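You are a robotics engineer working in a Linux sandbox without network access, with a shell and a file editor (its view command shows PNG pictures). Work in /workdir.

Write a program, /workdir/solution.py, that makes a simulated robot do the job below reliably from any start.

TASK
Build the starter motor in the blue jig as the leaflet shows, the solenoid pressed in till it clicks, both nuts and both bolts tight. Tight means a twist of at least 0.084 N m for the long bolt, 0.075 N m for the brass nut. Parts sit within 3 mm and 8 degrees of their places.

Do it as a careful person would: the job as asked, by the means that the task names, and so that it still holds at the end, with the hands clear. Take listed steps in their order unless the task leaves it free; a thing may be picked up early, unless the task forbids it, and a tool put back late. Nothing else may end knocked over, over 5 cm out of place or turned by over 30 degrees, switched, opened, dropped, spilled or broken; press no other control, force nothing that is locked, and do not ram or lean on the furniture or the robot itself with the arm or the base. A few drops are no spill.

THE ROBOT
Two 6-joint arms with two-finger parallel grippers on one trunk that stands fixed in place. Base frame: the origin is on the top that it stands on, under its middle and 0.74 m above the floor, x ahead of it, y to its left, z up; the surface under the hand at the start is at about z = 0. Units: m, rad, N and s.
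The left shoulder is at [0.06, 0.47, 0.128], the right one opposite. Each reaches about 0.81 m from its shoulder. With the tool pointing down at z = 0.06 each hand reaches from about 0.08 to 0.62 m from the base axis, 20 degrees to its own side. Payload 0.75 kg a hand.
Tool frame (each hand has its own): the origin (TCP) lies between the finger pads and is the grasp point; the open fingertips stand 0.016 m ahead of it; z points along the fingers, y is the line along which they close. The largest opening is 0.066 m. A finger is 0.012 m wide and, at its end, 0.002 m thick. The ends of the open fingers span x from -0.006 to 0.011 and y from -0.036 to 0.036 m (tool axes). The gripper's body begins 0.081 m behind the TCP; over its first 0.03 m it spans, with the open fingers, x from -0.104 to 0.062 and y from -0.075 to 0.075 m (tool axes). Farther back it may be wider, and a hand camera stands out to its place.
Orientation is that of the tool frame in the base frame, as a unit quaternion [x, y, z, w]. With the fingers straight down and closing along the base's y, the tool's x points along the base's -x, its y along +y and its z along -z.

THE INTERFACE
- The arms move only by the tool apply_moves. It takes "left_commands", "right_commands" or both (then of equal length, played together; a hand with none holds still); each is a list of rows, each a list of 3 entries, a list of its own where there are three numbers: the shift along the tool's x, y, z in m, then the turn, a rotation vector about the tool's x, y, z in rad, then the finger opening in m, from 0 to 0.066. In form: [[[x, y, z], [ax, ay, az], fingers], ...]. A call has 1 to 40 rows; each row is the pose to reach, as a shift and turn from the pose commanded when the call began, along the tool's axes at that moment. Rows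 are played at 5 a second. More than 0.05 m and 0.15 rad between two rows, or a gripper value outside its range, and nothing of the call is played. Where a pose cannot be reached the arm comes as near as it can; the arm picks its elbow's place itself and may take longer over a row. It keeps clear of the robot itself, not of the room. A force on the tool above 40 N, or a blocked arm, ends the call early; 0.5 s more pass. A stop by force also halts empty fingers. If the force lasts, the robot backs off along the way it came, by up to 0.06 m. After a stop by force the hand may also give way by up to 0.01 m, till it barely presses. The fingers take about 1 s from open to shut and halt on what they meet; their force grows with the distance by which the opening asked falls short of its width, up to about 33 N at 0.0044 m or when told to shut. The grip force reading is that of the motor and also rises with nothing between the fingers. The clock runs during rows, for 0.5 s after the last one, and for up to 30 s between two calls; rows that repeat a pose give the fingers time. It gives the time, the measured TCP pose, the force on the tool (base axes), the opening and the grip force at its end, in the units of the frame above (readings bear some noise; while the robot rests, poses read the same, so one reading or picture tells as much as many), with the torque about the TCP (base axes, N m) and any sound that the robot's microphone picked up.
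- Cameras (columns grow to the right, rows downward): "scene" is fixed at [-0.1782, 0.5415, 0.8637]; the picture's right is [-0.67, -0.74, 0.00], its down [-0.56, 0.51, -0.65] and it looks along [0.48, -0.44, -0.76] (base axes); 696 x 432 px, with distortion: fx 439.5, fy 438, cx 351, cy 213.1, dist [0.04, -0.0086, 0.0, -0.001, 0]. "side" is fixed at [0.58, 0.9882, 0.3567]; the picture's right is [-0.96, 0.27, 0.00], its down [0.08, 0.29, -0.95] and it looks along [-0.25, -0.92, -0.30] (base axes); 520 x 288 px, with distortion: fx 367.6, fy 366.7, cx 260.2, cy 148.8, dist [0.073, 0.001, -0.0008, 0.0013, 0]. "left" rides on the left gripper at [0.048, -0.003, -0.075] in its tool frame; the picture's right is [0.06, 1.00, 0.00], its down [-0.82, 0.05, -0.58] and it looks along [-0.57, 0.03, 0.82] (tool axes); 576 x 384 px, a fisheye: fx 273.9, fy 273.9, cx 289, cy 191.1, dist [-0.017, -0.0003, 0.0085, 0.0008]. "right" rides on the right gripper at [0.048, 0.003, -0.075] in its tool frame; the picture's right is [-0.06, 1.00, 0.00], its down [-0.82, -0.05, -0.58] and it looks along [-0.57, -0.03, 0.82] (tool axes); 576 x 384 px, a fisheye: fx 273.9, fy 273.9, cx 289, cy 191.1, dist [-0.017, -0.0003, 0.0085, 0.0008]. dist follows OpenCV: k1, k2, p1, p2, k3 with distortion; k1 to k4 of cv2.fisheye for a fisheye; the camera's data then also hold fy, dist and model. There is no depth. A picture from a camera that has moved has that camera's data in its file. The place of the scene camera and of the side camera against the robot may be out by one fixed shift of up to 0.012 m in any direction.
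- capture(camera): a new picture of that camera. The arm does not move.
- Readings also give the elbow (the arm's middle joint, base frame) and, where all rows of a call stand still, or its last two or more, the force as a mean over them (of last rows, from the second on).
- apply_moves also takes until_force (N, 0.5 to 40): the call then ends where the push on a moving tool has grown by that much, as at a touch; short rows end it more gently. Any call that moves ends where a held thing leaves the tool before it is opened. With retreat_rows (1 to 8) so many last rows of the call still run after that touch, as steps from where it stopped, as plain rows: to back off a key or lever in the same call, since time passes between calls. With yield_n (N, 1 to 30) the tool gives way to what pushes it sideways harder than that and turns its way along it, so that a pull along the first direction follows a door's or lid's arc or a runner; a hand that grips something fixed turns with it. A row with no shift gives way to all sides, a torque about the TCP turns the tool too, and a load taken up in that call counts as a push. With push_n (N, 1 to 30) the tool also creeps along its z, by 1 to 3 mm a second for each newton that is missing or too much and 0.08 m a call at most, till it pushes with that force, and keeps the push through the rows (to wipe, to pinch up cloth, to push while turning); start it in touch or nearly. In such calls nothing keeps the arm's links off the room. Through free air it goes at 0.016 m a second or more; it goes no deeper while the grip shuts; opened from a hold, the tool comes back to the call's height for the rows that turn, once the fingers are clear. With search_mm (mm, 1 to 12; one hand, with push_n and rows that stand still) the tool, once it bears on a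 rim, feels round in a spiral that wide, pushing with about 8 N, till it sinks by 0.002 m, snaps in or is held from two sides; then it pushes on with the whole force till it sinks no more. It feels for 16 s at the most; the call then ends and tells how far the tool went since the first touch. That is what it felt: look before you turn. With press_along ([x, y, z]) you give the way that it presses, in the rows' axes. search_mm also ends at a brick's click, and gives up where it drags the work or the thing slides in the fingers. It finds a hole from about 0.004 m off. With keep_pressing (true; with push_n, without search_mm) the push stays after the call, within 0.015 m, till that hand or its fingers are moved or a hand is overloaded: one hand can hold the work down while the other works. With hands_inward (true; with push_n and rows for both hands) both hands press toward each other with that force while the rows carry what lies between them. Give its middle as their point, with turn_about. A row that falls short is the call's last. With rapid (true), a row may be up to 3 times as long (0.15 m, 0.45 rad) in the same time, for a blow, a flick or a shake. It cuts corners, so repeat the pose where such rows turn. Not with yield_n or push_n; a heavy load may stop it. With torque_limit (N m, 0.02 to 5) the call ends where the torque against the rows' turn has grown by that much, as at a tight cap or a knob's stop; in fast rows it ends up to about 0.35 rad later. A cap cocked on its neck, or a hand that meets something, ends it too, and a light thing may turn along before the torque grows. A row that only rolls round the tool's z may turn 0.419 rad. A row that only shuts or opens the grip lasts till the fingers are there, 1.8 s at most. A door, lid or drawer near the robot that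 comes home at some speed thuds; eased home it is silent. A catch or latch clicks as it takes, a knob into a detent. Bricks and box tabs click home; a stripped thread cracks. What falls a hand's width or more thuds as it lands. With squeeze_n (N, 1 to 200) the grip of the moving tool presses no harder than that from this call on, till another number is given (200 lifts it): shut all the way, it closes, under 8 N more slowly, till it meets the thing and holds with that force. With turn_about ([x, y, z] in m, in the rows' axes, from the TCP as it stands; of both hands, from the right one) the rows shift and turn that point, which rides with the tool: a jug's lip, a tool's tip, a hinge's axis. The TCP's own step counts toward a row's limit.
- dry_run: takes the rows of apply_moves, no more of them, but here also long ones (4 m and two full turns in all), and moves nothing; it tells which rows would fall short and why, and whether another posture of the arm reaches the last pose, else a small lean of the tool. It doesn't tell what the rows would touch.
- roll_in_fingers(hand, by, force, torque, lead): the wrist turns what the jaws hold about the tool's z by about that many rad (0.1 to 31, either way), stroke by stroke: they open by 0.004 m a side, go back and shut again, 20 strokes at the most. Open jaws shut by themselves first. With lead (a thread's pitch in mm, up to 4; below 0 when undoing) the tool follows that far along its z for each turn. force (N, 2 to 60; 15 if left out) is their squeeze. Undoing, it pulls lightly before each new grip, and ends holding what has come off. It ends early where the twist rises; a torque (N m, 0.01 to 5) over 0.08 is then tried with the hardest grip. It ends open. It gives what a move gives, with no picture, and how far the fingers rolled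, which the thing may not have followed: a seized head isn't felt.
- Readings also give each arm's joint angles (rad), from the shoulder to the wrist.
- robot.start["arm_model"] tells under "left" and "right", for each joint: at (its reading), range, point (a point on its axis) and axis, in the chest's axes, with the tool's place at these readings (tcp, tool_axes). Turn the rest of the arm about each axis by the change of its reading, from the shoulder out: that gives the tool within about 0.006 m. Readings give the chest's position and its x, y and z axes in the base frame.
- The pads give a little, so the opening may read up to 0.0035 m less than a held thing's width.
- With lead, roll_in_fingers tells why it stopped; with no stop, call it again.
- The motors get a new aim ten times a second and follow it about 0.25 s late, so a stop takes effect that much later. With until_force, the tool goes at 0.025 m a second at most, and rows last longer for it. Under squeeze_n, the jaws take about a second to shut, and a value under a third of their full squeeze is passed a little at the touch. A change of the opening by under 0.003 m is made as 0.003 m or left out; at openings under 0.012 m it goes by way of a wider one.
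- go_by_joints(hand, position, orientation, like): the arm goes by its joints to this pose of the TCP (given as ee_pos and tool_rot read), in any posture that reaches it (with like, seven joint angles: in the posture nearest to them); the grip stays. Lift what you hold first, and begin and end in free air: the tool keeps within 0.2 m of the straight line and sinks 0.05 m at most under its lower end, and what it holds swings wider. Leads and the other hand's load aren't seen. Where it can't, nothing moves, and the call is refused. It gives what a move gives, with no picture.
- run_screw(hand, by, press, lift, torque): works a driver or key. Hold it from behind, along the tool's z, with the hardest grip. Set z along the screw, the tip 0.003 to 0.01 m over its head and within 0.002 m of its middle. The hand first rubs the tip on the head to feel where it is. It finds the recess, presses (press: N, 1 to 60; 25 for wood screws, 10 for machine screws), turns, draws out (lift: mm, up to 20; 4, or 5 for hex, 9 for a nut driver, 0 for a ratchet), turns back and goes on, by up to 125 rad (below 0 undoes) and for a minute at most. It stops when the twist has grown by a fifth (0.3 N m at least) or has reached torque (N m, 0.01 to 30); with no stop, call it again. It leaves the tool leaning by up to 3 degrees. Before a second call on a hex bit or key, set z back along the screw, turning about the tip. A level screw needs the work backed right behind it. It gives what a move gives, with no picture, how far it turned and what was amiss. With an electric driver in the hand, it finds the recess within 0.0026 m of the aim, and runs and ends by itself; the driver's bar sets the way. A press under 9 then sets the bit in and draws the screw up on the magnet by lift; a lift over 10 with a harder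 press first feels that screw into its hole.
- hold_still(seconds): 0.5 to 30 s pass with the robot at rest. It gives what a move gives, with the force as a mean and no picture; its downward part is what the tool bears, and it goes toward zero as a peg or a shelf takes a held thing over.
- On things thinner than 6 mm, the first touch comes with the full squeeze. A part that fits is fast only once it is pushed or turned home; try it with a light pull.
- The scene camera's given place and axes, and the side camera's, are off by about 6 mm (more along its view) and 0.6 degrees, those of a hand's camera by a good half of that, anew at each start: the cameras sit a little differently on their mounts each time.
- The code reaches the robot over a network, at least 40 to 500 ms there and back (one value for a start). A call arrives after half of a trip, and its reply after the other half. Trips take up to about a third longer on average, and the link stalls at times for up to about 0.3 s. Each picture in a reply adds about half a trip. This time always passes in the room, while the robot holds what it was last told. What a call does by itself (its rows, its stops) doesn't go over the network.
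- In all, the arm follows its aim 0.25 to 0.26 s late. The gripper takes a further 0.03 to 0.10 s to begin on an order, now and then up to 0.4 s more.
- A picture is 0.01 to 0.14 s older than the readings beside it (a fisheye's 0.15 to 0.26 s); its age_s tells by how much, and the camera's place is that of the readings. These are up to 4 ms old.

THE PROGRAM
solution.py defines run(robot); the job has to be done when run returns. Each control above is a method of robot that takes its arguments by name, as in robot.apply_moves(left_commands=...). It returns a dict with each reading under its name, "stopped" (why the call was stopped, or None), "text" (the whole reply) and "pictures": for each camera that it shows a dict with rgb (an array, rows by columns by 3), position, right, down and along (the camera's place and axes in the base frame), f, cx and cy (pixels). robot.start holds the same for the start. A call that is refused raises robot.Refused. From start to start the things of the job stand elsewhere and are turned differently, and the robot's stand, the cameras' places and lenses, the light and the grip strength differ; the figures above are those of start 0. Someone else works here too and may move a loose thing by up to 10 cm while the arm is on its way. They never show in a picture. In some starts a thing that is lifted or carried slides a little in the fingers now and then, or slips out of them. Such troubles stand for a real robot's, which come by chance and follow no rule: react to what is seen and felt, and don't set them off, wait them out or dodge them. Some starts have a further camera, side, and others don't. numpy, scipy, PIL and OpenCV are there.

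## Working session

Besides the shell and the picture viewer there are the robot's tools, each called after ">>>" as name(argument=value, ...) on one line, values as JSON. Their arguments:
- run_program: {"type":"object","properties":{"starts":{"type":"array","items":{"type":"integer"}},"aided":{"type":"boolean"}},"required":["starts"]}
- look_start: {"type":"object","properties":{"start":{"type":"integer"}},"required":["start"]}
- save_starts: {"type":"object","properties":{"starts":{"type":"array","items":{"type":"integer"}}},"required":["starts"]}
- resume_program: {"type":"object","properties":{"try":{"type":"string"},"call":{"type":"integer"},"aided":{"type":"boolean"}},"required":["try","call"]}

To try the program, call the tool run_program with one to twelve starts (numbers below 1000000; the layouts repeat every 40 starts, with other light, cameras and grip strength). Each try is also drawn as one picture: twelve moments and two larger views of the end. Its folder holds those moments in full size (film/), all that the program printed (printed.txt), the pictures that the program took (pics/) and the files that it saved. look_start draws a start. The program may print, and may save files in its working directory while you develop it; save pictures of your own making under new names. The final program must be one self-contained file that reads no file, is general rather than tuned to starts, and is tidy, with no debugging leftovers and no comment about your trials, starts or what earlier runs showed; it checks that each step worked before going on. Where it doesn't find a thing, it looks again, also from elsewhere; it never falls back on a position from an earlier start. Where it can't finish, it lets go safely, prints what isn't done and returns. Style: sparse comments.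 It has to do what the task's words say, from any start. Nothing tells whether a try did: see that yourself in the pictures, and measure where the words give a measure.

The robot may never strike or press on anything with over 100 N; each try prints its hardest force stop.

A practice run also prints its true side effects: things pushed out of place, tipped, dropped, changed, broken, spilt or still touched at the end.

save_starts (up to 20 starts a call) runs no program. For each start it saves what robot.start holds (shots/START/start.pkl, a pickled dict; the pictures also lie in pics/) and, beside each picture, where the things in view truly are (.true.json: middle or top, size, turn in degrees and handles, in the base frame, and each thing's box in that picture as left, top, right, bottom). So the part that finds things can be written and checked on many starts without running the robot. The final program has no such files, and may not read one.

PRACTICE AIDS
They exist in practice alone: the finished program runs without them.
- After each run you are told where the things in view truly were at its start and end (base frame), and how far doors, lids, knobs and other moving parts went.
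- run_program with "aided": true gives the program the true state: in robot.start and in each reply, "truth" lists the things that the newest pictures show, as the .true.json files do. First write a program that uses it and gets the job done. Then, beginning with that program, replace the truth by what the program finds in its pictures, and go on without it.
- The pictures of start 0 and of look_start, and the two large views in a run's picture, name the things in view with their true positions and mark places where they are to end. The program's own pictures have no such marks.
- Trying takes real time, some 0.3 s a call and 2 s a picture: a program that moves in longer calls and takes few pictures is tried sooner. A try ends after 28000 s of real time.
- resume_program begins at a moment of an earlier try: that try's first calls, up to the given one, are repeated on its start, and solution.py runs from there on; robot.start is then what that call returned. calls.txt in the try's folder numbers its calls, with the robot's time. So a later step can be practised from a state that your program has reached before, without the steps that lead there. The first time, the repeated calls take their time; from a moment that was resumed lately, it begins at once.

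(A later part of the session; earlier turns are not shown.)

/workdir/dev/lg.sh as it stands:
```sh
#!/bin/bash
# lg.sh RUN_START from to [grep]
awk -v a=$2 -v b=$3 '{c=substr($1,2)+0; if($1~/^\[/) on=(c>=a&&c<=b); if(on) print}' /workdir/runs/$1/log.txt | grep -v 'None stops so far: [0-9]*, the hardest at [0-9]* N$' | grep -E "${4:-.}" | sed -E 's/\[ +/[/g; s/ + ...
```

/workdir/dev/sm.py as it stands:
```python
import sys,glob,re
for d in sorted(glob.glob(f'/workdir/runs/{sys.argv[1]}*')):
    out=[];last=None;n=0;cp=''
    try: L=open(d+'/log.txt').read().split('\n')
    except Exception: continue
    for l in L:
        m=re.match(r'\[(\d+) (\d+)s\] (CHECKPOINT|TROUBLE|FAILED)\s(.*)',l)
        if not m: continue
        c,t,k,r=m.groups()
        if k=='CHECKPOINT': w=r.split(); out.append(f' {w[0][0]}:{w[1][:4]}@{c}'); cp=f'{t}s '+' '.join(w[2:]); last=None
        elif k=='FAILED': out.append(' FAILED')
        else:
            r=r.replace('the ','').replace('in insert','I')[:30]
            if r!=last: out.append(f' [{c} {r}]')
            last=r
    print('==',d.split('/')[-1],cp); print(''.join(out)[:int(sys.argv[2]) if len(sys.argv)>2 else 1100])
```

>>> run_program(starts=[163,173,175,176,177,178,179,180,181], aided=true)

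```text
start 163: the program ran to its end; ended at 1287 s after 791 calls; force stops 0; side effects: none; picture: runs/057_start163/film.png
truly, at the start (base frame, m): nose casting middle [0.374, 0.093, 0.035], turned -94.0 degrees; pinion clutch middle [0.344, 0.308, 0.038], turned 45.0 degrees; ring gear middle [0.13, -0.071, 0.013], turned 137.0 degrees; planet carrier middle [0.57, 0.203, 0.038], turned 96.0 degrees; planet gear middle [0.306, 0.239, 0.006], turned 64.0 degrees; planet gear middle [0.435, -0.057, 0.006], turned -44.0 degrees; planet gear middle [0.477, -0.031, 0.006], turned 5.0 degrees; bearing plate middle [0.138, 0.107, 0.005], turned 124.0 degrees; armature middle [0.311, 0.383, 0.06], turned -180.0 degrees; magnet barrel middle [0.658, -0.408, 0.045], turned 160.0 degrees; solenoid plunger middle [0.203, -0.401, 0.022], turned 76.0 degrees; brush plate middle [0.448, -0.12, 0.009], turned 153.0 degrees; brush cover middle [0.223, -0.224, 0.02], turned 7.0 degrees; new solenoid middle [0.364, -0.392, 0.026], turned -91.0 degrees; long bolt middle [0.458, -0.221, 0.071], turned -90.0 degrees; long bolt middle [0.46, -0.265, 0.071], turned -90.0 degrees
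truly, at the end (base frame, m): nose casting middle [0.323, -0.094, 0.079], turned -90.0 degrees; pinion clutch middle [0.325, -0.079, 0.058], turned 56.0 degrees; ring gear middle [0.325, -0.079, 0.111], turned 136.0 degrees; planet carrier middle [0.325, -0.079, 0.08], turned 57.0 degrees; planet gear middle [0.306, 0.239, 0.006], turned 64.0 degrees; planet gear middle [0.315, -0.083, 0.116], turned 90.0 degrees; planet gear middle [0.477, -0.031, 0.006], turned 5.0 degrees; bearing plate middle [0.138, 0.107, 0.005], turned 124.0 degrees; armature middle [0.311, 0.383, 0.06], turned -180.0 degrees; magnet barrel middle [0.658, -0.408, 0.045], turned 160.0 degrees; solenoid plunger middle [0.203, -0.401, 0.022], turned 76.0 degrees; brush plate middle [0.448, -0.12, 0.009], turned 153.0 degrees; brush cover middle [0.223, -0.224, 0.02], turned 7.0 degrees; new solenoid middle [0.364, -0.392, 0.026], turned -91.0 degrees; long bolt middle [0.458, -0.221, 0.071], turned -90.0 degrees; long bolt middle [0.46, -0.265, 0.071], turned -90.0 degrees
FAILED place planet at 579 the planet couldn't be put in its place: the fingers missed the planet
FAILED place planet at 750 the planet couldn't be put in its place: the fingers missed the planet
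stopped  1282 18

start 173: the program ran to its end; ended at 862 s after 530 calls; force stops 2, the hardest at 40 N; side effects: none; picture: runs/057_start173/film.png
truly, at the start (base frame, m): nose casting middle [0.368, 0.228, 0.035], turned -88.0 degrees; pinion clutch middle [0.246, 0.17, 0.038], turned 78.0 degrees; ring gear middle [0.606, 0.31, 0.013], turned 86.0 degrees; planet carrier middle [0.204, 0.345, 0.038], turned 55.0 degrees; planet gear middle [0.293, 0.408, 0.006], turned 102.0 degrees; planet gear middle [0.07, 0.134, 0.006], turned 24.0 degrees; planet gear middle [0.188, 0.02, 0.006], turned -88.0 degrees; bearing plate middle [0.424, 0.038, 0.005], turned 158.0 degrees; armature middle [0.241, 0.093, 0.06], turned 61.0 degrees; magnet barrel middle [0.557, -0.444, 0.045], turned 37.0 degrees; solenoid plunger middle [0.244, -0.1, 0.022], turned -148.0 degrees; brush plate middle [0.239, -0.305, 0.009], turned -176.0 degrees; brush cover middle [0.218, -0.481, 0.02], turned -48.0 degrees; new solenoid middle [0.438, -0.366, 0.026], turned -107.0 degrees; long bolt middle [0.447, -0.152, 0.071], turned -87.0 degrees; long bolt middle [0.45, -0.196, 0.071], turned -87.0 degrees
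truly, at the end (base frame, m): nose casting middle [0.324, -0.045, 0.079], turned -90.0 degrees; pinion clutch middle [0.326, -0.031, 0.058], turned 67.0 degrees; ring gear middle [0.325, -0.031, 0.111], turned 87.0 degrees; planet carrier middle [0.325, -0.031, 0.08], turned 118.0 degrees; planet gear middle [0.312, -0.038, 0.113], turned 92.0 degrees; planet gear middle [0.326, -0.016, 0.113], turned 0.0 degrees; planet gear middle [0.338, -0.039, 0.113], turned -79.0 degrees; bearing plate middle [0.325, -0.03, 0.125], turned 155.0 degrees; armature middle [0.205, 0.067, 0.023], turned 35.0 degrees; magnet barrel middle [0.557, -0.444, 0.045], turned 37.0 degrees; solenoid plunger middle [0.244, -0.1, 0.022], turned -148.0 degrees; brush plate middle [0.239, -0.305, 0.009], turned -176.0 degrees; brush cover middle [0.218, -0.481, 0.02], turned -48.0 degrees; new solenoid middle [0.438, -0.366, 0.026], turned -107.0 degrees; long bolt middle [0.447, -0.152, 0.071], turned -87.0 degrees; long bolt middle [0.45, -0.196, 0.071], turned -87.0 degrees
FAILED place armature at 516 the armature couldn't be put in its place: no place was found to set the armature down
stopped no place was found to set the armature down 814 16

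start 175: the program ran to its end; ended at 670 s after 428 calls; force stops 0; side effects: none; picture: runs/057_start175/film.png
truly, at the start (base frame, m): nose casting middle [0.369, 0.212, 0.035], turned -94.0 degrees; pinion clutch middle [0.453, 0.416, 0.038], turned -79.0 degrees; ring gear middle [0.217, 0.299, 0.013], turned 147.0 degrees; planet carrier middle [0.388, 0.069, 0.038], turned 1.0 degrees; planet gear middle [0.319, 0.4, 0.006], turned 99.0 degrees; planet gear middle [0.141, 0.035, 0.006], turned -159.0 degrees; planet gear middle [0.202, -0.052, 0.006], turned 166.0 degrees; bearing plate middle [0.242, 0.095, 0.005], turned 53.0 degrees; armature middle [0.259, 0.187, 0.06], turned 31.0 degrees; magnet barrel middle [0.114, -0.291, 0.045], turned 63.0 degrees; solenoid plunger middle [0.494, -0.469, 0.022], turned 36.0 degrees; brush plate middle [0.238, -0.211, 0.009], turned 81.0 degrees; brush cover middle [0.518, -0.387, 0.02], turned 103.0 degrees; new solenoid middle [0.312, -0.482, 0.026], turned 167.0 degrees; long bolt middle [0.458, -0.172, 0.071], turned -76.0 degrees; long bolt middle [0.47, -0.214, 0.071], turned -76.0 degrees
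truly, at the end (base frame, m): nose casting middle [0.324, -0.045, 0.079], turned -90.0 degrees; pinion clutch middle [0.326, -0.03, 0.058], turned -90.0 degrees; ring gear middle [0.51, 0.094, 0.013], turned -130.0 degrees; planet carrier middle [0.517, -0.026, 0.015], turned 57.0 degrees; planet gear middle [0.319, 0.4, 0.006], turned 99.0 degrees; planet gear middle [0.141, 0.035, 0.006], turned -159.0 degrees; planet gear middle [0.433, -0.141, 0.006], turned 58.0 degrees; bearing plate middle [0.242, 0.095, 0.005], turned 53.0 degrees; armature middle [0.259, 0.187, 0.06], turned 31.0 degrees; magnet barrel middle [0.114, -0.291, 0.045], turned 63.0 degrees; solenoid plunger middle [0.494, -0.469, 0.022], turned 36.0 degrees; brush plate middle [0.238, -0.211, 0.009], turned 81.0 degrees; brush cover middle [0.518, -0.387, 0.02], turned 103.0 degrees; new solenoid middle [0.312, -0.482, 0.026], turned 167.0 degrees; long bolt middle [0.459, -0.171, 0.071], turned -76.0 degrees; long bolt middle [0.47, -0.214, 0.071], turned -76.0 degrees
FAILED place planet at 420 the planet couldn't be put in its place: no place was found to set the planet down
stopped no place was found to set the planet down 642 20

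start 176: the program ran to its end; ended at 2311 s after 1622 calls; force stops 0; side effects: none; picture: runs/057_start176/film.png
truly, at the start (base frame, m): nose casting middle [0.144, 0.301, 0.035], turned -2.0 degrees; pinion clutch middle [0.356, 0.145, 0.038], turned -147.0 degrees; ring gear middle [0.407, 0.445, 0.013], turned -94.0 degrees; planet carrier middle [0.508, 0.413, 0.038], turned -3.0 degrees; planet gear middle [0.292, 0.118, 0.006], turned 173.0 degrees; planet gear middle [0.242, 0.033, 0.006], turned -93.0 degrees; planet gear middle [0.173, 0.155, 0.006], turned -69.0 degrees; bearing plate middle [0.217, -0.125, 0.005], turned -8.0 degrees; armature middle [0.421, 0.365, 0.06], turned -25.0 degrees; magnet barrel middle [0.488, -0.343, 0.045], turned 107.0 degrees; solenoid plunger middle [0.275, -0.457, 0.022], turned -23.0 degrees; brush plate middle [0.44, -0.069, 0.012], turned 162.0 degrees; brush cover middle [0.087, -0.321, 0.02], turned 51.0 degrees; new solenoid middle [0.344, -0.335, 0.026], turned -168.0 degrees; long bolt middle [0.475, -0.174, 0.071], turned -104.0 degrees; long bolt middle [0.466, -0.217, 0.071], turned -104.0 degrees
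truly, at the end (base frame, m): nose casting middle [0.323, -0.045, 0.079], turned -90.0 degrees; pinion clutch middle [0.324, -0.03, 0.058], turned -154.0 degrees; ring gear middle [0.324, -0.03, 0.111], turned -52.0 degrees; planet carrier middle [0.325, -0.03, 0.08], turned 20.0 degrees; planet gear middle [0.315, -0.042, 0.113], turned 132.0 degrees; planet gear middle [0.339, -0.033, 0.113], turned -43.0 degrees; bearing plate middle [0.325, -0.03, 0.125], turned -7.0 degrees; armature middle [0.325, -0.03, 0.167], turned -31.0 degrees; magnet barrel middle [0.324, -0.031, 0.155], turned 94.0 degrees; solenoid plunger middle [0.324, -0.095, 0.106], turned -24.0 degrees; brush plate middle [0.324, -0.052, 0.198], turned -90.0 degrees; brush cover middle [0.152, -0.188, 0.02], turned 29.0 degrees; new solenoid middle [0.325, -0.094, 0.153], turned -92.0 degrees; long bolt middle [0.475, -0.174, 0.071], turned -104.0 degrees; long bolt middle [0.466, -0.217, 0.071], turned -104.0 degrees; brass nut middle [0.34, -0.097, 0.191], turned -25.0 degrees
FAILED place cover at 1619 the cover couldn't be put in its place: it didn't stay there
stopped dev 2300 6

start 177: the program ran to its end; ended at 2520 s after 1536 calls; force stops 0; side effects: none; picture: runs/057_start177/film.png
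truly, at the start (base frame, m): nose casting middle [0.309, 0.134, 0.035], turned -94.0 degrees; pinion clutch middle [0.241, 0.399, 0.038], turned 129.0 degrees; ring gear middle [0.087, 0.304, 0.013], turned -137.0 degrees; planet carrier middle [0.358, -0.087, 0.038], turned 11.0 degrees; planet gear middle [0.159, 0.092, 0.006], turned 26.0 degrees; planet gear middle [0.149, 0.217, 0.006], turned 101.0 degrees; planet gear middle [0.217, 0.12, 0.006], turned 2.0 degrees; bearing plate middle [0.387, -0.001, 0.005], turned -168.0 degrees; armature middle [0.522, 0.244, 0.06], turned -141.0 degrees; magnet barrel middle [0.203, -0.525, 0.045], turned -175.0 degrees; solenoid plunger middle [0.394, -0.507, 0.022], turned -59.0 degrees; brush plate middle [0.287, -0.369, 0.009], turned 89.0 degrees; brush cover middle [0.617, -0.374, 0.02], turned -172.0 degrees; new solenoid middle [0.422, -0.419, 0.026], turned 90.0 degrees; long bolt middle [0.415, -0.279, 0.071], turned -68.0 degrees; long bolt middle [0.433, -0.319, 0.071], turned -68.0 degrees
truly, at the end (base frame, m): nose casting middle [0.273, -0.094, 0.079], turned -90.0 degrees; pinion clutch middle [0.274, -0.08, 0.058], turned 129.0 degrees; ring gear middle [0.274, -0.08, 0.111], turned 152.0 degrees; planet carrier middle [0.274, -0.081, 0.08], turned 128.0 degrees; planet gear middle [0.289, -0.086, 0.113], turned 54.0 degrees; planet gear middle [0.262, -0.09, 0.113], turned 86.0 degrees; planet gear middle [0.272, -0.066, 0.113], turned 20.0 degrees; bearing plate middle [0.274, -0.08, 0.125], turned -152.0 degrees; armature middle [0.274, -0.081, 0.167], turned -156.0 degrees; magnet barrel middle [0.274, -0.08, 0.155], turned -157.0 degrees; solenoid plunger middle [0.274, -0.144, 0.106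], turned -54.0 degrees; brush plate middle [0.275, -0.101, 0.198], turned -89.0 degrees; brush cover middle [0.274, -0.08, 0.219], turned -90.0 degrees; new solenoid middle [0.275, -0.144, 0.153], turned -92.0 degrees; long bolt middle [0.316, -0.08, 0.167], turned -104.0 degrees; long bolt middle [0.232, -0.08, 0.167], turned -80.0 degrees
built 2513

start 178: the program ran to its end; ended at 2295 s after 1680 calls; force stops 1, the hardest at 40 N; side effects: none; picture: runs/057_start178/film.png
truly, at the start (base frame, m): nose casting middle [0.342, 0.127, 0.035], turned 105.0 degrees; pinion clutch middle [0.437, -0.049, 0.038], turned 68.0 degrees; ring gear middle [0.332, 0.282, 0.013], turned 40.0 degrees; planet carrier middle [0.636, 0.316, 0.038], turned -169.0 degrees; planet gear middle [0.236, -0.054, 0.006], turned 128.0 degrees; planet gear middle [0.548, 0.222, 0.006], turned 29.0 degrees; planet gear middle [0.407, 0.272, 0.006], turned -22.0 degrees; bearing plate middle [0.123, 0.262, 0.005], turned 171.0 degrees; armature middle [0.286, 0.406, 0.06], turned 177.0 degrees; magnet barrel middle [0.441, -0.49, 0.045], turned 71.0 degrees; solenoid plunger middle [0.241, -0.277, 0.022], turned -112.0 degrees; brush plate middle [0.252, -0.488, 0.009], turned 164.0 degrees; brush cover middle [0.451, -0.347, 0.02], turned -1.0 degrees; new solenoid middle [0.605, -0.333, 0.026], turned -64.0 degrees; long bolt middle [0.467, -0.149, 0.071], turned -94.0 degrees; long bolt middle [0.465, -0.193, 0.071], turned -94.0 degrees
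truly, at the end (base frame, m): nose casting middle [0.324, -0.044, 0.079], turned -89.0 degrees; pinion clutch middle [0.325, -0.03, 0.058], turned 68.0 degrees; ring gear middle [0.325, -0.029, 0.111], turned 76.0 degrees; planet gear middle [0.314, -0.02, 0.113], turned -130.0 degrees; planet gear middle [0.34, -0.025, 0.113], turned 40.0 degrees; planet gear middle [0.322, -0.045, 0.113], turned -26.0 degrees; bearing plate middle [0.325, -0.03, 0.125], turned 163.0 degrees; armature middle [0.325, -0.03, 0.167], turned 168.0 degrees; magnet barrel middle [0.324, -0.029, 0.155], turned 118.0 degrees; solenoid plunger middle [0.327, -0.093, 0.106], turned -89.0 degrees; brush plate middle [0.325, -0.05, 0.198], turned -88.0 degrees; brush cover middle [0.325, -0.029, 0.219], turned -89.0 degrees; new solenoid middle [0.326, -0.093, 0.153], turned -89.0 degrees; long bolt middle [0.367, -0.029, 0.167], turned -110.0 degrees; long bolt middle [0.283, -0.03, 0.167], turned -114.0 degrees; brass nut middle [0.31, -0.096, 0.188], turned -31.0 degrees
built 2290

start 179: the program ran to its end; ended at 2118 s after 1338 calls; force stops 0; side effects: none; picture: runs/057_start179/film.png
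truly, at the start (base frame, m): nose casting middle [0.358, 0.29, 0.035], turned -90.0 degrees; pinion clutch middle [0.62, 0.464, 0.038], turned -153.0 degrees; ring gear middle [0.255, 0.462, 0.013], turned -172.0 degrees; planet carrier middle [0.398, 0.094, 0.038], turned 65.0 degrees; planet gear middle [0.143, 0.348, 0.006], turned 94.0 degrees; planet gear middle [0.552, 0.449, 0.006], turned -2.0 degrees; planet gear middle [0.373, 0.467, 0.006], turned 17.0 degrees; bearing plate middle [0.484, 0.157, 0.005], turned -119.0 degrees; armature middle [0.562, 0.335, 0.06], turned -164.0 degrees; magnet barrel middle [0.469, -0.394, 0.045], turned 119.0 degrees; solenoid plunger middle [0.161, -0.342, 0.022], turned 57.0 degrees; brush plate middle [0.285, -0.047, 0.011], turned 142.0 degrees; brush cover middle [0.343, -0.265, 0.02], turned -95.0 degrees; new solenoid middle [0.561, -0.248, 0.026], turned 102.0 degrees; long bolt middle [0.454, -0.061, 0.071], turned -87.0 degrees; long bolt middle [0.457, -0.105, 0.071], turned -87.0 degrees
truly, at the end (base frame, m): nose casting middle [0.323, 0.056, 0.079], turned -90.0 degrees; pinion clutch middle [0.325, 0.07, 0.058], turned -148.0 degrees; ring gear middle [0.325, 0.071, 0.111], turned -163.0 degrees; planet carrier middle [0.324, 0.07, 0.08], turned 75.0 degrees; planet gear middle [0.328, 0.056, 0.113], turned -133.0 degrees; planet gear middle [0.31, 0.074, 0.113], turned -17.0 degrees; planet gear middle [0.335, 0.081, 0.113], turned 17.0 degrees; bearing plate middle [0.325, 0.071, 0.125], turned -118.0 degrees; armature middle [0.325, 0.071, 0.167], turned 154.0 degrees; magnet barrel middle [0.324, 0.071, 0.155], turned 85.0 degrees; solenoid plunger middle [0.324, 0.007, 0.106], turned 5.0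 degrees; brush plate middle [0.324, 0.05, 0.198], turned -90.0 degrees; brush cover middle [0.324, 0.071, 0.22], turned -72.0 degrees; new solenoid middle [0.324, 0.007, 0.153], turned -90.0 degrees; long bolt middle [0.364, 0.082, 0.177], turned -69.0 degrees; long bolt middle [0.457, -0.105, 0.071], turned -87.0 degrees
FAILED place bolt at 1332 the bolt couldn't be put in its place: no place was found to set the bolt down
stopped no place was found to set the bolt down 2101 5

start 180: the program ran to its end; ended at 1570 s after 915 calls; force stops 0; side effects: none; picture: runs/057_start180/film.png
truly, at the start (base frame, m): nose casting middle [0.348, 0.223, 0.035], turned -73.0 degrees; pinion clutch middle [0.213, 0.04, 0.038], turned -164.0 degrees; ring gear middle [0.368, 0.435, 0.013], turned 137.0 degrees; planet carrier middle [0.085, 0.202, 0.038], turned 172.0 degrees; planet gear middle [0.068, 0.336, 0.006], turned 148.0 degrees; planet gear middle [0.15, 0.374, 0.006], turned -137.0 degrees; planet gear middle [0.402, -0.024, 0.006], turned 24.0 degrees; bearing plate middle [0.188, 0.228, 0.005], turned 64.0 degrees; armature middle [0.419, 0.061, 0.06], turned 83.0 degrees; magnet barrel middle [0.123, -0.286, 0.045], turned -67.0 degrees; solenoid plunger middle [0.385, -0.309, 0.022], turned -126.0 degrees; brush plate middle [0.258, -0.253, 0.009], turned -118.0 degrees; brush cover middle [0.601, -0.393, 0.02], turned 46.0 degrees; new solenoid middle [0.438, -0.115, 0.026], turned -36.0 degrees; long bolt middle [0.478, -0.227, 0.071], turned -90.0 degrees; long bolt middle [0.479, -0.27, 0.071], turned -90.0 degrees
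truly, at the end (base frame, m): nose casting middle [0.323, -0.044, 0.079], turned -90.0 degrees; pinion clutch middle [0.325, -0.029, 0.058], turned -179.0 degrees; ring gear middle [0.325, -0.03, 0.111], turned 174.0 degrees; planet carrier middle [0.325, -0.029, 0.08], turned 68.0 degrees; planet gear middle [0.068, 0.336, 0.006], turned 148.0 degrees; planet gear middle [0.15, 0.374, 0.006], turned -137.0 degrees; planet gear middle [0.327, -0.044, 0.113], turned 53.0 degrees; bearing plate middle [0.25, 0.237, 0.005], turned 16.0 degrees; armature middle [0.419, 0.061, 0.06], turned 83.0 degrees; magnet barrel middle [0.123, -0.286, 0.045], turned -67.0 degrees; solenoid plunger middle [0.385, -0.309, 0.022], turned -126.0 degrees; brush plate middle [0.258, -0.253, 0.009], turned -118.0 degrees; brush cover middle [0.601, -0.393, 0.02], turned 46.0 degrees; new solenoid middle [0.438, -0.115, 0.026], turned -36.0 degrees; long bolt middle [0.478, -0.227, 0.071], turned -90.0 degrees; long bolt middle [0.479, -0.27, 0.071], turned -90.0 degrees
stopped  1560 19

start 181: the program ran to its end; ended at 2062 s after 1554 calls; force stops 0; side effects: none; picture: runs/057_start181/film.png
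truly, at the start (base frame, m): nose casting middle [0.338, 0.465, 0.035], turned 177.0 degrees; pinion clutch middle [0.467, -0.03, 0.038], turned -75.0 degrees; ring gear middle [0.592, 0.231, 0.013], turned 154.0 degrees; planet carrier middle [0.437, 0.121, 0.038], turned 138.0 degrees; planet gear middle [0.149, 0.251, 0.006], turned -51.0 degrees; planet gear middle [0.249, 0.173, 0.006], turned -99.0 degrees; planet gear middle [0.368, 0.267, 0.006], turned 58.0 degrees; bearing plate middle [0.213, 0.067, 0.005], turned 59.0 degrees; armature middle [0.258, 0.334, 0.06], turned -83.0 degrees; magnet barrel middle [0.378, -0.334, 0.045], turned -57.0 degrees; solenoid plunger middle [0.277, -0.3, 0.022], turned -176.0 degrees; brush plate middle [0.272, -0.22, 0.009], turned -170.0 degrees; brush cover middle [0.482, -0.485, 0.02], turned 153.0 degrees; new solenoid middle [0.248, -0.356, 0.026], turned 99.0 degrees; long bolt middle [0.493, -0.191, 0.071], turned -110.0 degrees; long bolt middle [0.479, -0.233, 0.071], turned -110.0 degrees
truly, at the end (base frame, m): nose casting middle [0.324, -0.045, 0.079], turned -90.0 degrees; pinion clutch middle [0.325, -0.03, 0.058], turned -64.0 degrees; ring gear middle [0.326, -0.031, 0.111], turned -166.0 degrees; planet carrier middle [0.326, -0.031, 0.08], turned 159.0 degrees; planet gear middle [0.316, -0.018, 0.113], turned -36.0 degrees; planet gear middle [0.32, -0.045, 0.113], turned -98.0 degrees; planet gear middle [0.341, -0.028, 0.113], turned 54.0 degrees; bearing plate middle [0.326, -0.031, 0.125], turned 59.0 degrees; armature middle [0.326, -0.031, 0.167], turned -86.0 degrees; magnet barrel middle [0.326, -0.031, 0.155], turned -40.0 degrees; solenoid plunger middle [0.325, -0.094, 0.106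], turned -172.0 degrees; brush plate middle [0.326, -0.052, 0.198], turned -91.0 degrees; brush cover middle [0.355, -0.354, 0.034], turned 48.0 degrees; new solenoid middle [0.326, -0.095, 0.153], turned -90.0 degrees; long bolt middle [0.493, -0.191, 0.071], turned -110.0 degrees; long bolt middle [0.479, -0.233, 0.071], turned -110.0 degrees
FAILED place cover at 1551 the cover couldn't be put in its place: it didn't stay there
stopped dev 2054 6
```

```bash
cd /workdir; python3 dev/sm.py 057 1300
```

```text
== 057_start163 1230s rss 361 750 real 1178 wait 744 cpu 242
 p:nose@91 p:pini@130 p:ring@185 p:carr@226 p:plan@292 [357 planet isn't where it was] [387 no grasp was found for planet] [411 planet isn't where it was] [511 no grasp was found for planet] [535 planet isn't where it was] [559 no grasp was found for planet] [579 fingers missed planet] FAILED p:plan@579 [590 fingers missed planet] [593 planet isn't where it was] [631 fingers missed planet] [652 planet isn't where it was] [679 fingers missed planet] [713 planet isn't where it was] [733 fingers missed planet] FAILED p:plan@750 [767 fingers missed planet] [789 planet is turned otherwise tha]
== 057_start173 747s rss 356 483 real 785 wait 507 cpu 98
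 p:nose@91 p:pini@143 p:ring@210 p:carr@253 p:plan@311 p:plan@349 p:plan@394 p:bear@436 p:arma@483 [507 I right arm was stopped on its] [514 no place was found to set arma] FAILED
== 057_start175 401s rss 356 278 real 494 wait 303 cpu 71
 p:nose@90 p:pini@130 p:ring@177 p:carr@213 p:plan@278 [314 I left arm can't reach along t] [314 left arm can't reach along tha] [327 fingers missed planet] [416 I planet has slid too far in f] [417 no place was found to set plan] FAILED
== 057_start176 1636s rss 358 1082 real 1870 wait 1489 cpu 189
 p:nose@91 p:pini@175 p:ring@221 p:carr@268 p:plan@334 p:plan@368 [371 planet isn't where it was] p:plan@422 p:bear@480 p:arma@518 p:barr@554 p:plun@607 p:sole@650 c:sole@730 p:brus@764 [789 fingers missed brushes] p:nut@858 t:nut@900 p:nut@972 t:nut@1003 [1062 fingers came off nut] p:cove@1082 [1224 I cover doesn't go in] FAILED
== 057_start177 2513s real 2682 wait 2218 cpu 261
 p:nose@91 p:pini@152 p:ring@192 p:carr@245 [253 carrier isn't where it was] [269 carrier is turned otherwise th] p:plan@352 p:plan@420 p:plan@458 p:bear@509 p:arma@551 p:barr@595 p:plun@676 p:sole@711 c:sole@766 p:brus@803 [823 I brushes slipped out of finge] [823 brushes slipped out of fingers] p:nut@873 [877 nut is turned otherwise than i] t:nut@919 p:nut@978 t:nut@1037 p:cove@1093 p:bolt@1142 p:bolt@1220 [1232 fingers missed bolt] s:bolt@1309 t:bolt@1369 [1438 fingers came off bolt] t:bolt@1498 [1512 fingers came off bolt] e:1533@1533
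== 057_start178 2290s real 2786 wait 2383 cpu 223
 p:nose@91 p:pini@128 p:ring@213 p:carr@250 p:plan@301 p:plan@339 [343 planet isn't where it was] [373 fingers missed planet] p:plan@427 p:bear@461 p:arma@495 p:barr@535 p:plun@604 p:sole@650 c:sole@711 p:brus@747 p:nut@801 t:nut@837 p:nut@915 t:nut@975 p:cove@1042 p:bolt@1089 p:bolt@1182 s:bolt@1323 t:bolt@1383 [1397 fingers came off bolt] [1507 bolt stalled early] [1534 fingers came off bolt] t:bolt@1661 e:1677@1677
== 057_start179 1933s rss 363 1208 real 2026 wait 1575 cpu 247
 p:nose@91 p:pini@136 p:ring@183 p:carr@215 p:plan@278 [286 fingers missed planet] p:plan@352 p:plan@391 [400 planet isn't where it was] p:bear@452 p:arma@484 p:barr@519 p:plun@609 p:sole@658 c:sole@769 p:brus@797 [828 no free way for left arm] p:nut@887 t:nut@927 [992 fingers came off nut] p:nut@1027 t:nut@1073 [1098 fingers came off nut] p:cove@1163 p:bolt@1208 [1332 left arm can't reach along tha] [1332 no place was found to set bolt] FAILED
== 057_start180 1238s rss 360 752 real 1292 wait 741 cpu 306
 p:nose@91 p:pini@129 p:ring@174 p:carr@207 [216 carrier isn't where it was] [265 fingers missed carrier] p:plan@439 [450 fingers missed planet] [498 planet isn't where it was] [522 no grasp was found for planet] [544 planet isn't where it was] [643 no grasp was found for planet] [665 fingers missed planet] p:plan@752 [762 fingers missed planet]
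== 057_start181 1427s rss 368 1002 real 1738 wait 1312 cpu 211
 p:nose@89 p:pini@126 p:ring@185 [220 I left arm can't reach along t] p:carr@269 p:plan@323 p:plan@361 p:plan@395 p:bear@441 p:arma@480 p:barr@523 p:plun@576 p:sole@610 c:sole@664 p:brus@696 p:nut@743 t:nut@794 p:nut@864 [871 nut isn't where it was] t:nut@930 p:cove@1002 [1180 I cover doesn't go in] FAILED
```

```bash
cd /workdir; W=175 dev/lg.sh 057_start163 292 420 | grep -v "route\|study" | head -90
```

```text
[292 428s] inspect carrier [1.1 -0.5 0. -0.4 -0.7 6.9] 0.72 0.72
[292 428s] TRUTH [('nose casting', [0.324, -0.095, 0.079], -90.0, 0), ('planet carrier', [0.325, -0.081, 0.08], 53.0, 0)]
[292 428s] CHECKPOINT place planet rss 358 292 real 507 wait 320 cpu 73
[292 428s] plan right [np.int64(7), np.int64(3)] True -1.64 -0.60 [0. 20.]
[295 435s] locate planet [0.2 -1.4 -0. ] [-0. -0. -9.4] tool [-0.3 -0. -0. -0. -0.1 -0.1] 0.56
[301 441s] locate planet [-0.1 0.2 0.2] [-0.1 -0. 0.4] tool [0.5 -0. 0.3 0. 0. 0. ] 0.56
[307 449s] at grasp [-1.5 -0.1 -0.8 0.1 0.1 0.2] [-3.3 -2.8 1. ]
[309 452s] reply apply_moves stopped in row 1 (right hand): the held thing left the tool; the commanded pose is now the measured one 
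[310 452s] gap 16.50 18.00 33.00 [-2.5 -0.2 -0.8 0.1 -0.2 0.1]
[312 454s] held planet [0.1 -1.3 -1.8 -0.4 -0. -0.1] 0.45 0.47 0.02 
[312 454s] insert -0.82 [7. 6.]
[319 466s] held planet [0. -0. -0.1 -0.1 0.5 -0.6] 0.43 0.43 -0.00 
[319 466s] over planet [-0.3 0.6 -1.4 0.6 1.4 -0.3] 0.43 0.72 [('est-true', array([-0.1, 0.9, 0.5]), 1, 2.2)]
[319 466s] gate [0.7 1.4 10.5] [0. 2.2 -1.6]
[325 470s] held planet [-0.1 0.4 0.5 -0.1 0.3 -0.5] 0.45 0.45 -0.00 
[325 470s] over planet [-0.7 0.4 -1.2 0.2 1.9 0.2] 0.44 0.71 [('est-true', array([0.4, 1.1, -0. ]), 2, 2.0)]
[325 470s] gate [-0.5 0.3 -1.3] [0.2 2. -0.1]
[328 472s] held planet [-0.1 1. 1.1 0.1 0. 0. ] 0.46 0.47 0.01 
[328 472s] over planet [-0.6 1.7 -0.6 1.5 1.5 0.1] 0.46 0.59 [('est-true', array([1.5, 1.2, -0.7]), 4, 2.3)]
[328 472s] gate [-0.5 1.7 -0.1] [1.5 1.7 0.5]
[332 476s] held planet [-0. 0.6 0.8 -0.1 -0.1 0.1] 0.46 0.45 -0.01 
[332 476s] over planet [-1. 3.3 -2.7 1.4 1.6 0. ] 0.45 0.60 [('est-true', array([5.3, 2.9, -3.8]), 5, 2.2)]
[332 476s] gate [-0.8 3.6 -2.2] [1.5 1.6 0.1]
[337 480s] held planet [0.2 0.6 1.1 -0.2 -0.4 0.5] 0.45 0.43 -0.02 
[337 480s] over planet [-0.6 0.4 -0.8 0.4 1.1 0.3] 0.45 0.23 [('est-true', array([6.1, 3.3, -4.6]), 7, 1.1)]
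[337 480s] gate [-0.3 1.5 -1.1] [0.5 1. 0.2]
[339 482s] lower 7.26 [-0.7 0.5 -0.1] [0.9 1.4 2.4] 16.50
[340 484s] lower 0.00 [-0.9 0.7 -0.4] [-0.3 1.6 3.8] 16.50
[340 484s] down [-0.8 -0.8 6.6 -0.2 0.1 0.2]
[345 487s] inspect planet [-2.8 -5.4 8. -4.1 15.1 0.6] 0.52 0.52
[354 501s] inspect planet [2.9 7.2 6.9 3.3 23.8 -16.2] 0.43 0.43
[354 501s] plan right [np.int64(12), np.int64(9)] True -1.42 -0.60 [0. 20.]
[357 508s] locate planet [-5.7 3.1 -0.1] [-0.7 0.1 7.6] tool [0.4 -1.3 -0.4 0.2 -0.2 0.1] 0.32
[357 508s] TROUBLE the planet isn't where it was
[366 523s] inspect planet [2.1 0.7 -1.1 0.3 0.3 0.7] 0.27 0.40
[384 550s] found planet 0.43 [5.3 0.2] [260.5 -92.1 11.1] 89.69
[387 562s] examine planet 2 [-2.9 -3.1 -4.3 -4.1 -1.2 0.1] 0.39 90.73
[387 562s] TROUBLE no grasp was found for the planet
[407 595s] found planet 0.90 [3.9 0.9] [328.9 -371.8 16.7] 76.72
[411 607s] examine planet 2 [-0.1 -0.1 2.5 0.7 0.1 0.1] 0.08 76.58
[411 607s] TROUBLE the planet isn't where it was
[418 616s] found planet 0.27 [4.4 0.2] [319.9 -259.3 8.5] 91.62
```

```bash
cd /workdir; W=175 dev/lg.sh 057_start163 579 600 | grep -v "route\|study" | head -30;  W=175 dev/lg.sh 057_start180 439 530 | grep -v "route\|study" | head -70
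```

```text
[579 922s] TROUBLE the fingers missed the planet
[579 922s] FAILED place planet the planet couldn't be put in its place: the fingers missed the planet
[579 922s] TRUTH [('planet carrier', [0.325, -0.081, 0.08], 53.0, 0), ('planet gear', [0.306, 0.239, 0.006], 64.0, 0), ('planet gear', [0.324, -0.081, 0.116], -73.0, 90), ('pl
[579 922s] CHECKPOINT place planet rss 361 579 real 945 wait 582 cpu 181
[579 922s] plan right [np.int64(22), np.int64(9)] True -1.35 -0.60 [0. 20.]
[582 933s] locate planet [1.7 -3.6 -0.2] [-0.2 -0.2 -3.8] tool [1.1 -0.6 0.2 0.2 0.2 0. ] 0.49
[584 935s] locate planet [-0.5 0.2 0.1] [-0.1 -0.2 -1.9] tool [-0.1 0.5 -0. -0. -0. 0. ] 0.47
[585 937s] at grasp [0.4 0.8 -0.1 -0.1 0.1 -0.2] [-3.5 -3.2 1.1]
[588 940s] gap 0.00 18.00 25.80 [0. 1. 0.6 -0.1 -0.1 -0.1]
[590 944s] TROUBLE the fingers missed the planet
[590 944s] plan right [np.int64(10), np.int64(3)] True -1.45 -0.60 [0. 20.]
[593 952s] locate planet [1.4 -6.6 -0.8] [0. 0.2 3.4] tool [-4.2 1.3 -0.8 -0.1 -0.6 -0. ] 0.31
[593 952s] TROUBLE the planet isn't where it was
[439 745s] inspect carrier [0.4 -0.8 0.9 0.1 -0.4 -0. ] 0.65 0.61
[439 745s] TRUTH [('nose casting', [0.323, -0.044, 0.079], -90.0, 0), ('planet carrier', [0.325, -0.029, 0.08], 68.0, 0)]
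[439 745s] CHECKPOINT place planet rss 359 439 real 884 wait 455 cpu 200
[439 745s] plan right [np.int64(11), np.int64(4)] True -3.51 -0.40 [0. 12.]
[443 761s] locate planet [2.9 -1.9 -0. ] [-0.4 -0.3 0.6] tool [-0.8 0. 0.1 0. -0.3 -0. ] 0.64
[446 763s] locate planet [-0. -0.1 0.1] [-0.2 -0.3 0.3] tool [-0. -0.1 0.1 0. -0. 0. ] 0.55
[448 766s] at grasp [0.4 2.5 5.1 -0.7 -0.3 0.1] [8.5 9.9 -0.8]
[450 769s] TROUBLE the fingers missed the planet
[450 769s] plan right [np.int64(22), np.int64(8)] True -3.68 -0.40 [0. 20.]
[453 782s] locate planet [-0. 0.1 0. ] [0.3 -0.1 5.8] tool [-0.1 -0.1 0. 0.1 -0.1 0.1] 0.53
[456 785s] locate planet [-0.4 -0.2 -0. ] [-0.5 0.8 1.9] tool [-0.1 0.3 -0. -0.1 -0. -0. ] 0.43
[460 790s] at grasp [-0. -0.2 -0.8 0.1 -0.2 -0.1] [-7.5 -7.3 0.2]
[463 793s] gap 0.00 18.00 26.20 [0.1 1.5 -2.5 -0.4 0. -0.1]
[465 796s] TROUBLE the fingers missed the planet
[465 796s] plan right [np.int64(10), np.int64(4)] True -3.88 -0.40 [0. 12.]
[468 810s] locate planet [-1.1 1.6 0.1] [-0.2 -0.3 1.7] tool [0.5 0.1 0.4 -0. -0. 0. ] 0.63
[472 814s] locate planet [-0.1 -0.1 0. ] [-0.3 0.1 -0.1] tool [0. -0.1 0. 0. -0. -0. ] 0.52
[478 821s] at grasp [0.9 -0.5 0.7 0.1 0.2 0. ] [6.8 8.4 0.1]
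[480 823s] reply apply_moves stopped in row 1 (right hand): the held thing left the tool; the commanded pose is now the measured one 
[481 824s] gap 16.60 18.00 33.50 [1. 1.4 0.7 -0.3 0. -0.1]
[483 826s] held planet [-1.2 1.1 1. 0.1 0. 0.1] 0.45 0.45 -0.01 
[483 826s] insert -inf [0. 0.]
[483 826s] insert -inf [0. 0.]
[483 826s] rest -2.85 [170. -190. -0. 0. 0. 0.] -1.34 1
[487 835s] held planet [0.2 -0.3 -0.5 -0.3 -0.3 -0.1] 0.44 0.46 0.02 
[489 838s] lower 6.70 [-0.3 -0.2 0.2] [0. -0.9 1.5] 16.60
[490 839s] lower 0.00 [1.2 0.8 1.9] [1.2 -0.1 6.8] 16.60
[491 840s] pressed [1.5 2.7 1.9] [0.8 -3.6 20.4] 16.60
[495 844s] locate planet [-0.9 0.5 0.1] [0.1 0.1 -5.8] tool [0.8 0. 0.3 -0.1 0.2 -0.1] 0.60
[495 844s] plan right [np.int64(10), np.int64(4)] True -3.16 -0.40 [0. 12.]
[498 864s] locate planet [-2.5 5. 0.1] [-0.1 -0.1 0.1] tool [1.2 0.4 0. -0.1 0.1 0. ] 0.05
[498 864s] TROUBLE the planet isn't where it was
[519 902s] found planet 0.34 [5.4 0.2] [386.4 -101.1 5.7] 92.05
[522 912s] examine planet 2 [-0.6 -1.1 0.5 -0.8 1.9 -0. ] 0.72 91.43
[522 912s] TROUBLE no grasp was found for the planet
```

```bash
cd /workdir; ls runs/057_start163/ov | grep "^03[123]"; cat dev/ov.py; python3 dev/ov.py 057_start163 2 0.8 - 319 328 332
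```

```text
0312_70.jpg
0312_71.jpg
0319_72.jpg
0319_73.jpg
0319_74.jpg
0325_75.jpg
0325_76.jpg
0325_77.jpg
0328_78.jpg
0328_79.jpg
0328_80.jpg
0332_81.jpg
0332_82.jpg
0332_83.jpg
0337_84.jpg
0337_85.jpg
0337_86.jpg
import sys,glob,cv2,numpy as np
# usage: ov.py run cols scale crop(x0,y0,x1,y1 or -) prefixes...
run,cols,sc,crop=sys.argv[1],int(sys.argv[2]),float(sys.argv[3]),sys.argv[4]
d=sorted(glob.glob(f'/workdir/runs/{run}*'))[0]; fs=sorted(glob.glob(d+'/ov/*.jpg'),key=lambda f:int(f.split('_')[-1].split('.')[0])); ims=[]
for p in sys.argv[5:]:
    c=[f for f in fs if int(f.split('/')[-1][:4])==int(p)]
    if not c: print('none',p); continue
    im=cv2.imread(c[-1])
    for k in range(0,im.shape[1],1152):
        x=im[:,k:k+1152]
        if crop!='-': a=list(map(int,crop.split(','))); x=x[a[1]:a[3],a[0]:a[2]]
        x=cv2.resize(x,None,fx=sc,fy=sc,interpolation=cv2.INTER_AREA if sc<1 else cv2.INTER_CUBIC); cv2.putText(x,p,(3,14),0,0.5,(0,255,255),1); ims.append(x)
h=max(i.shape[0] for i in ims); w=max(i.shape[1] for i in ims); out=np.zeros((-(-len(ims)//cols)*h,cols*w,3),np.uint8)
for k,i in enumerate(ims): out[k//cols*h:k//cols*h+i.shape[0],k%cols*w:k%cols*w+i.shape[1]]=i
cv2.imwrite('/workdir/tmp/o.png',out)
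```

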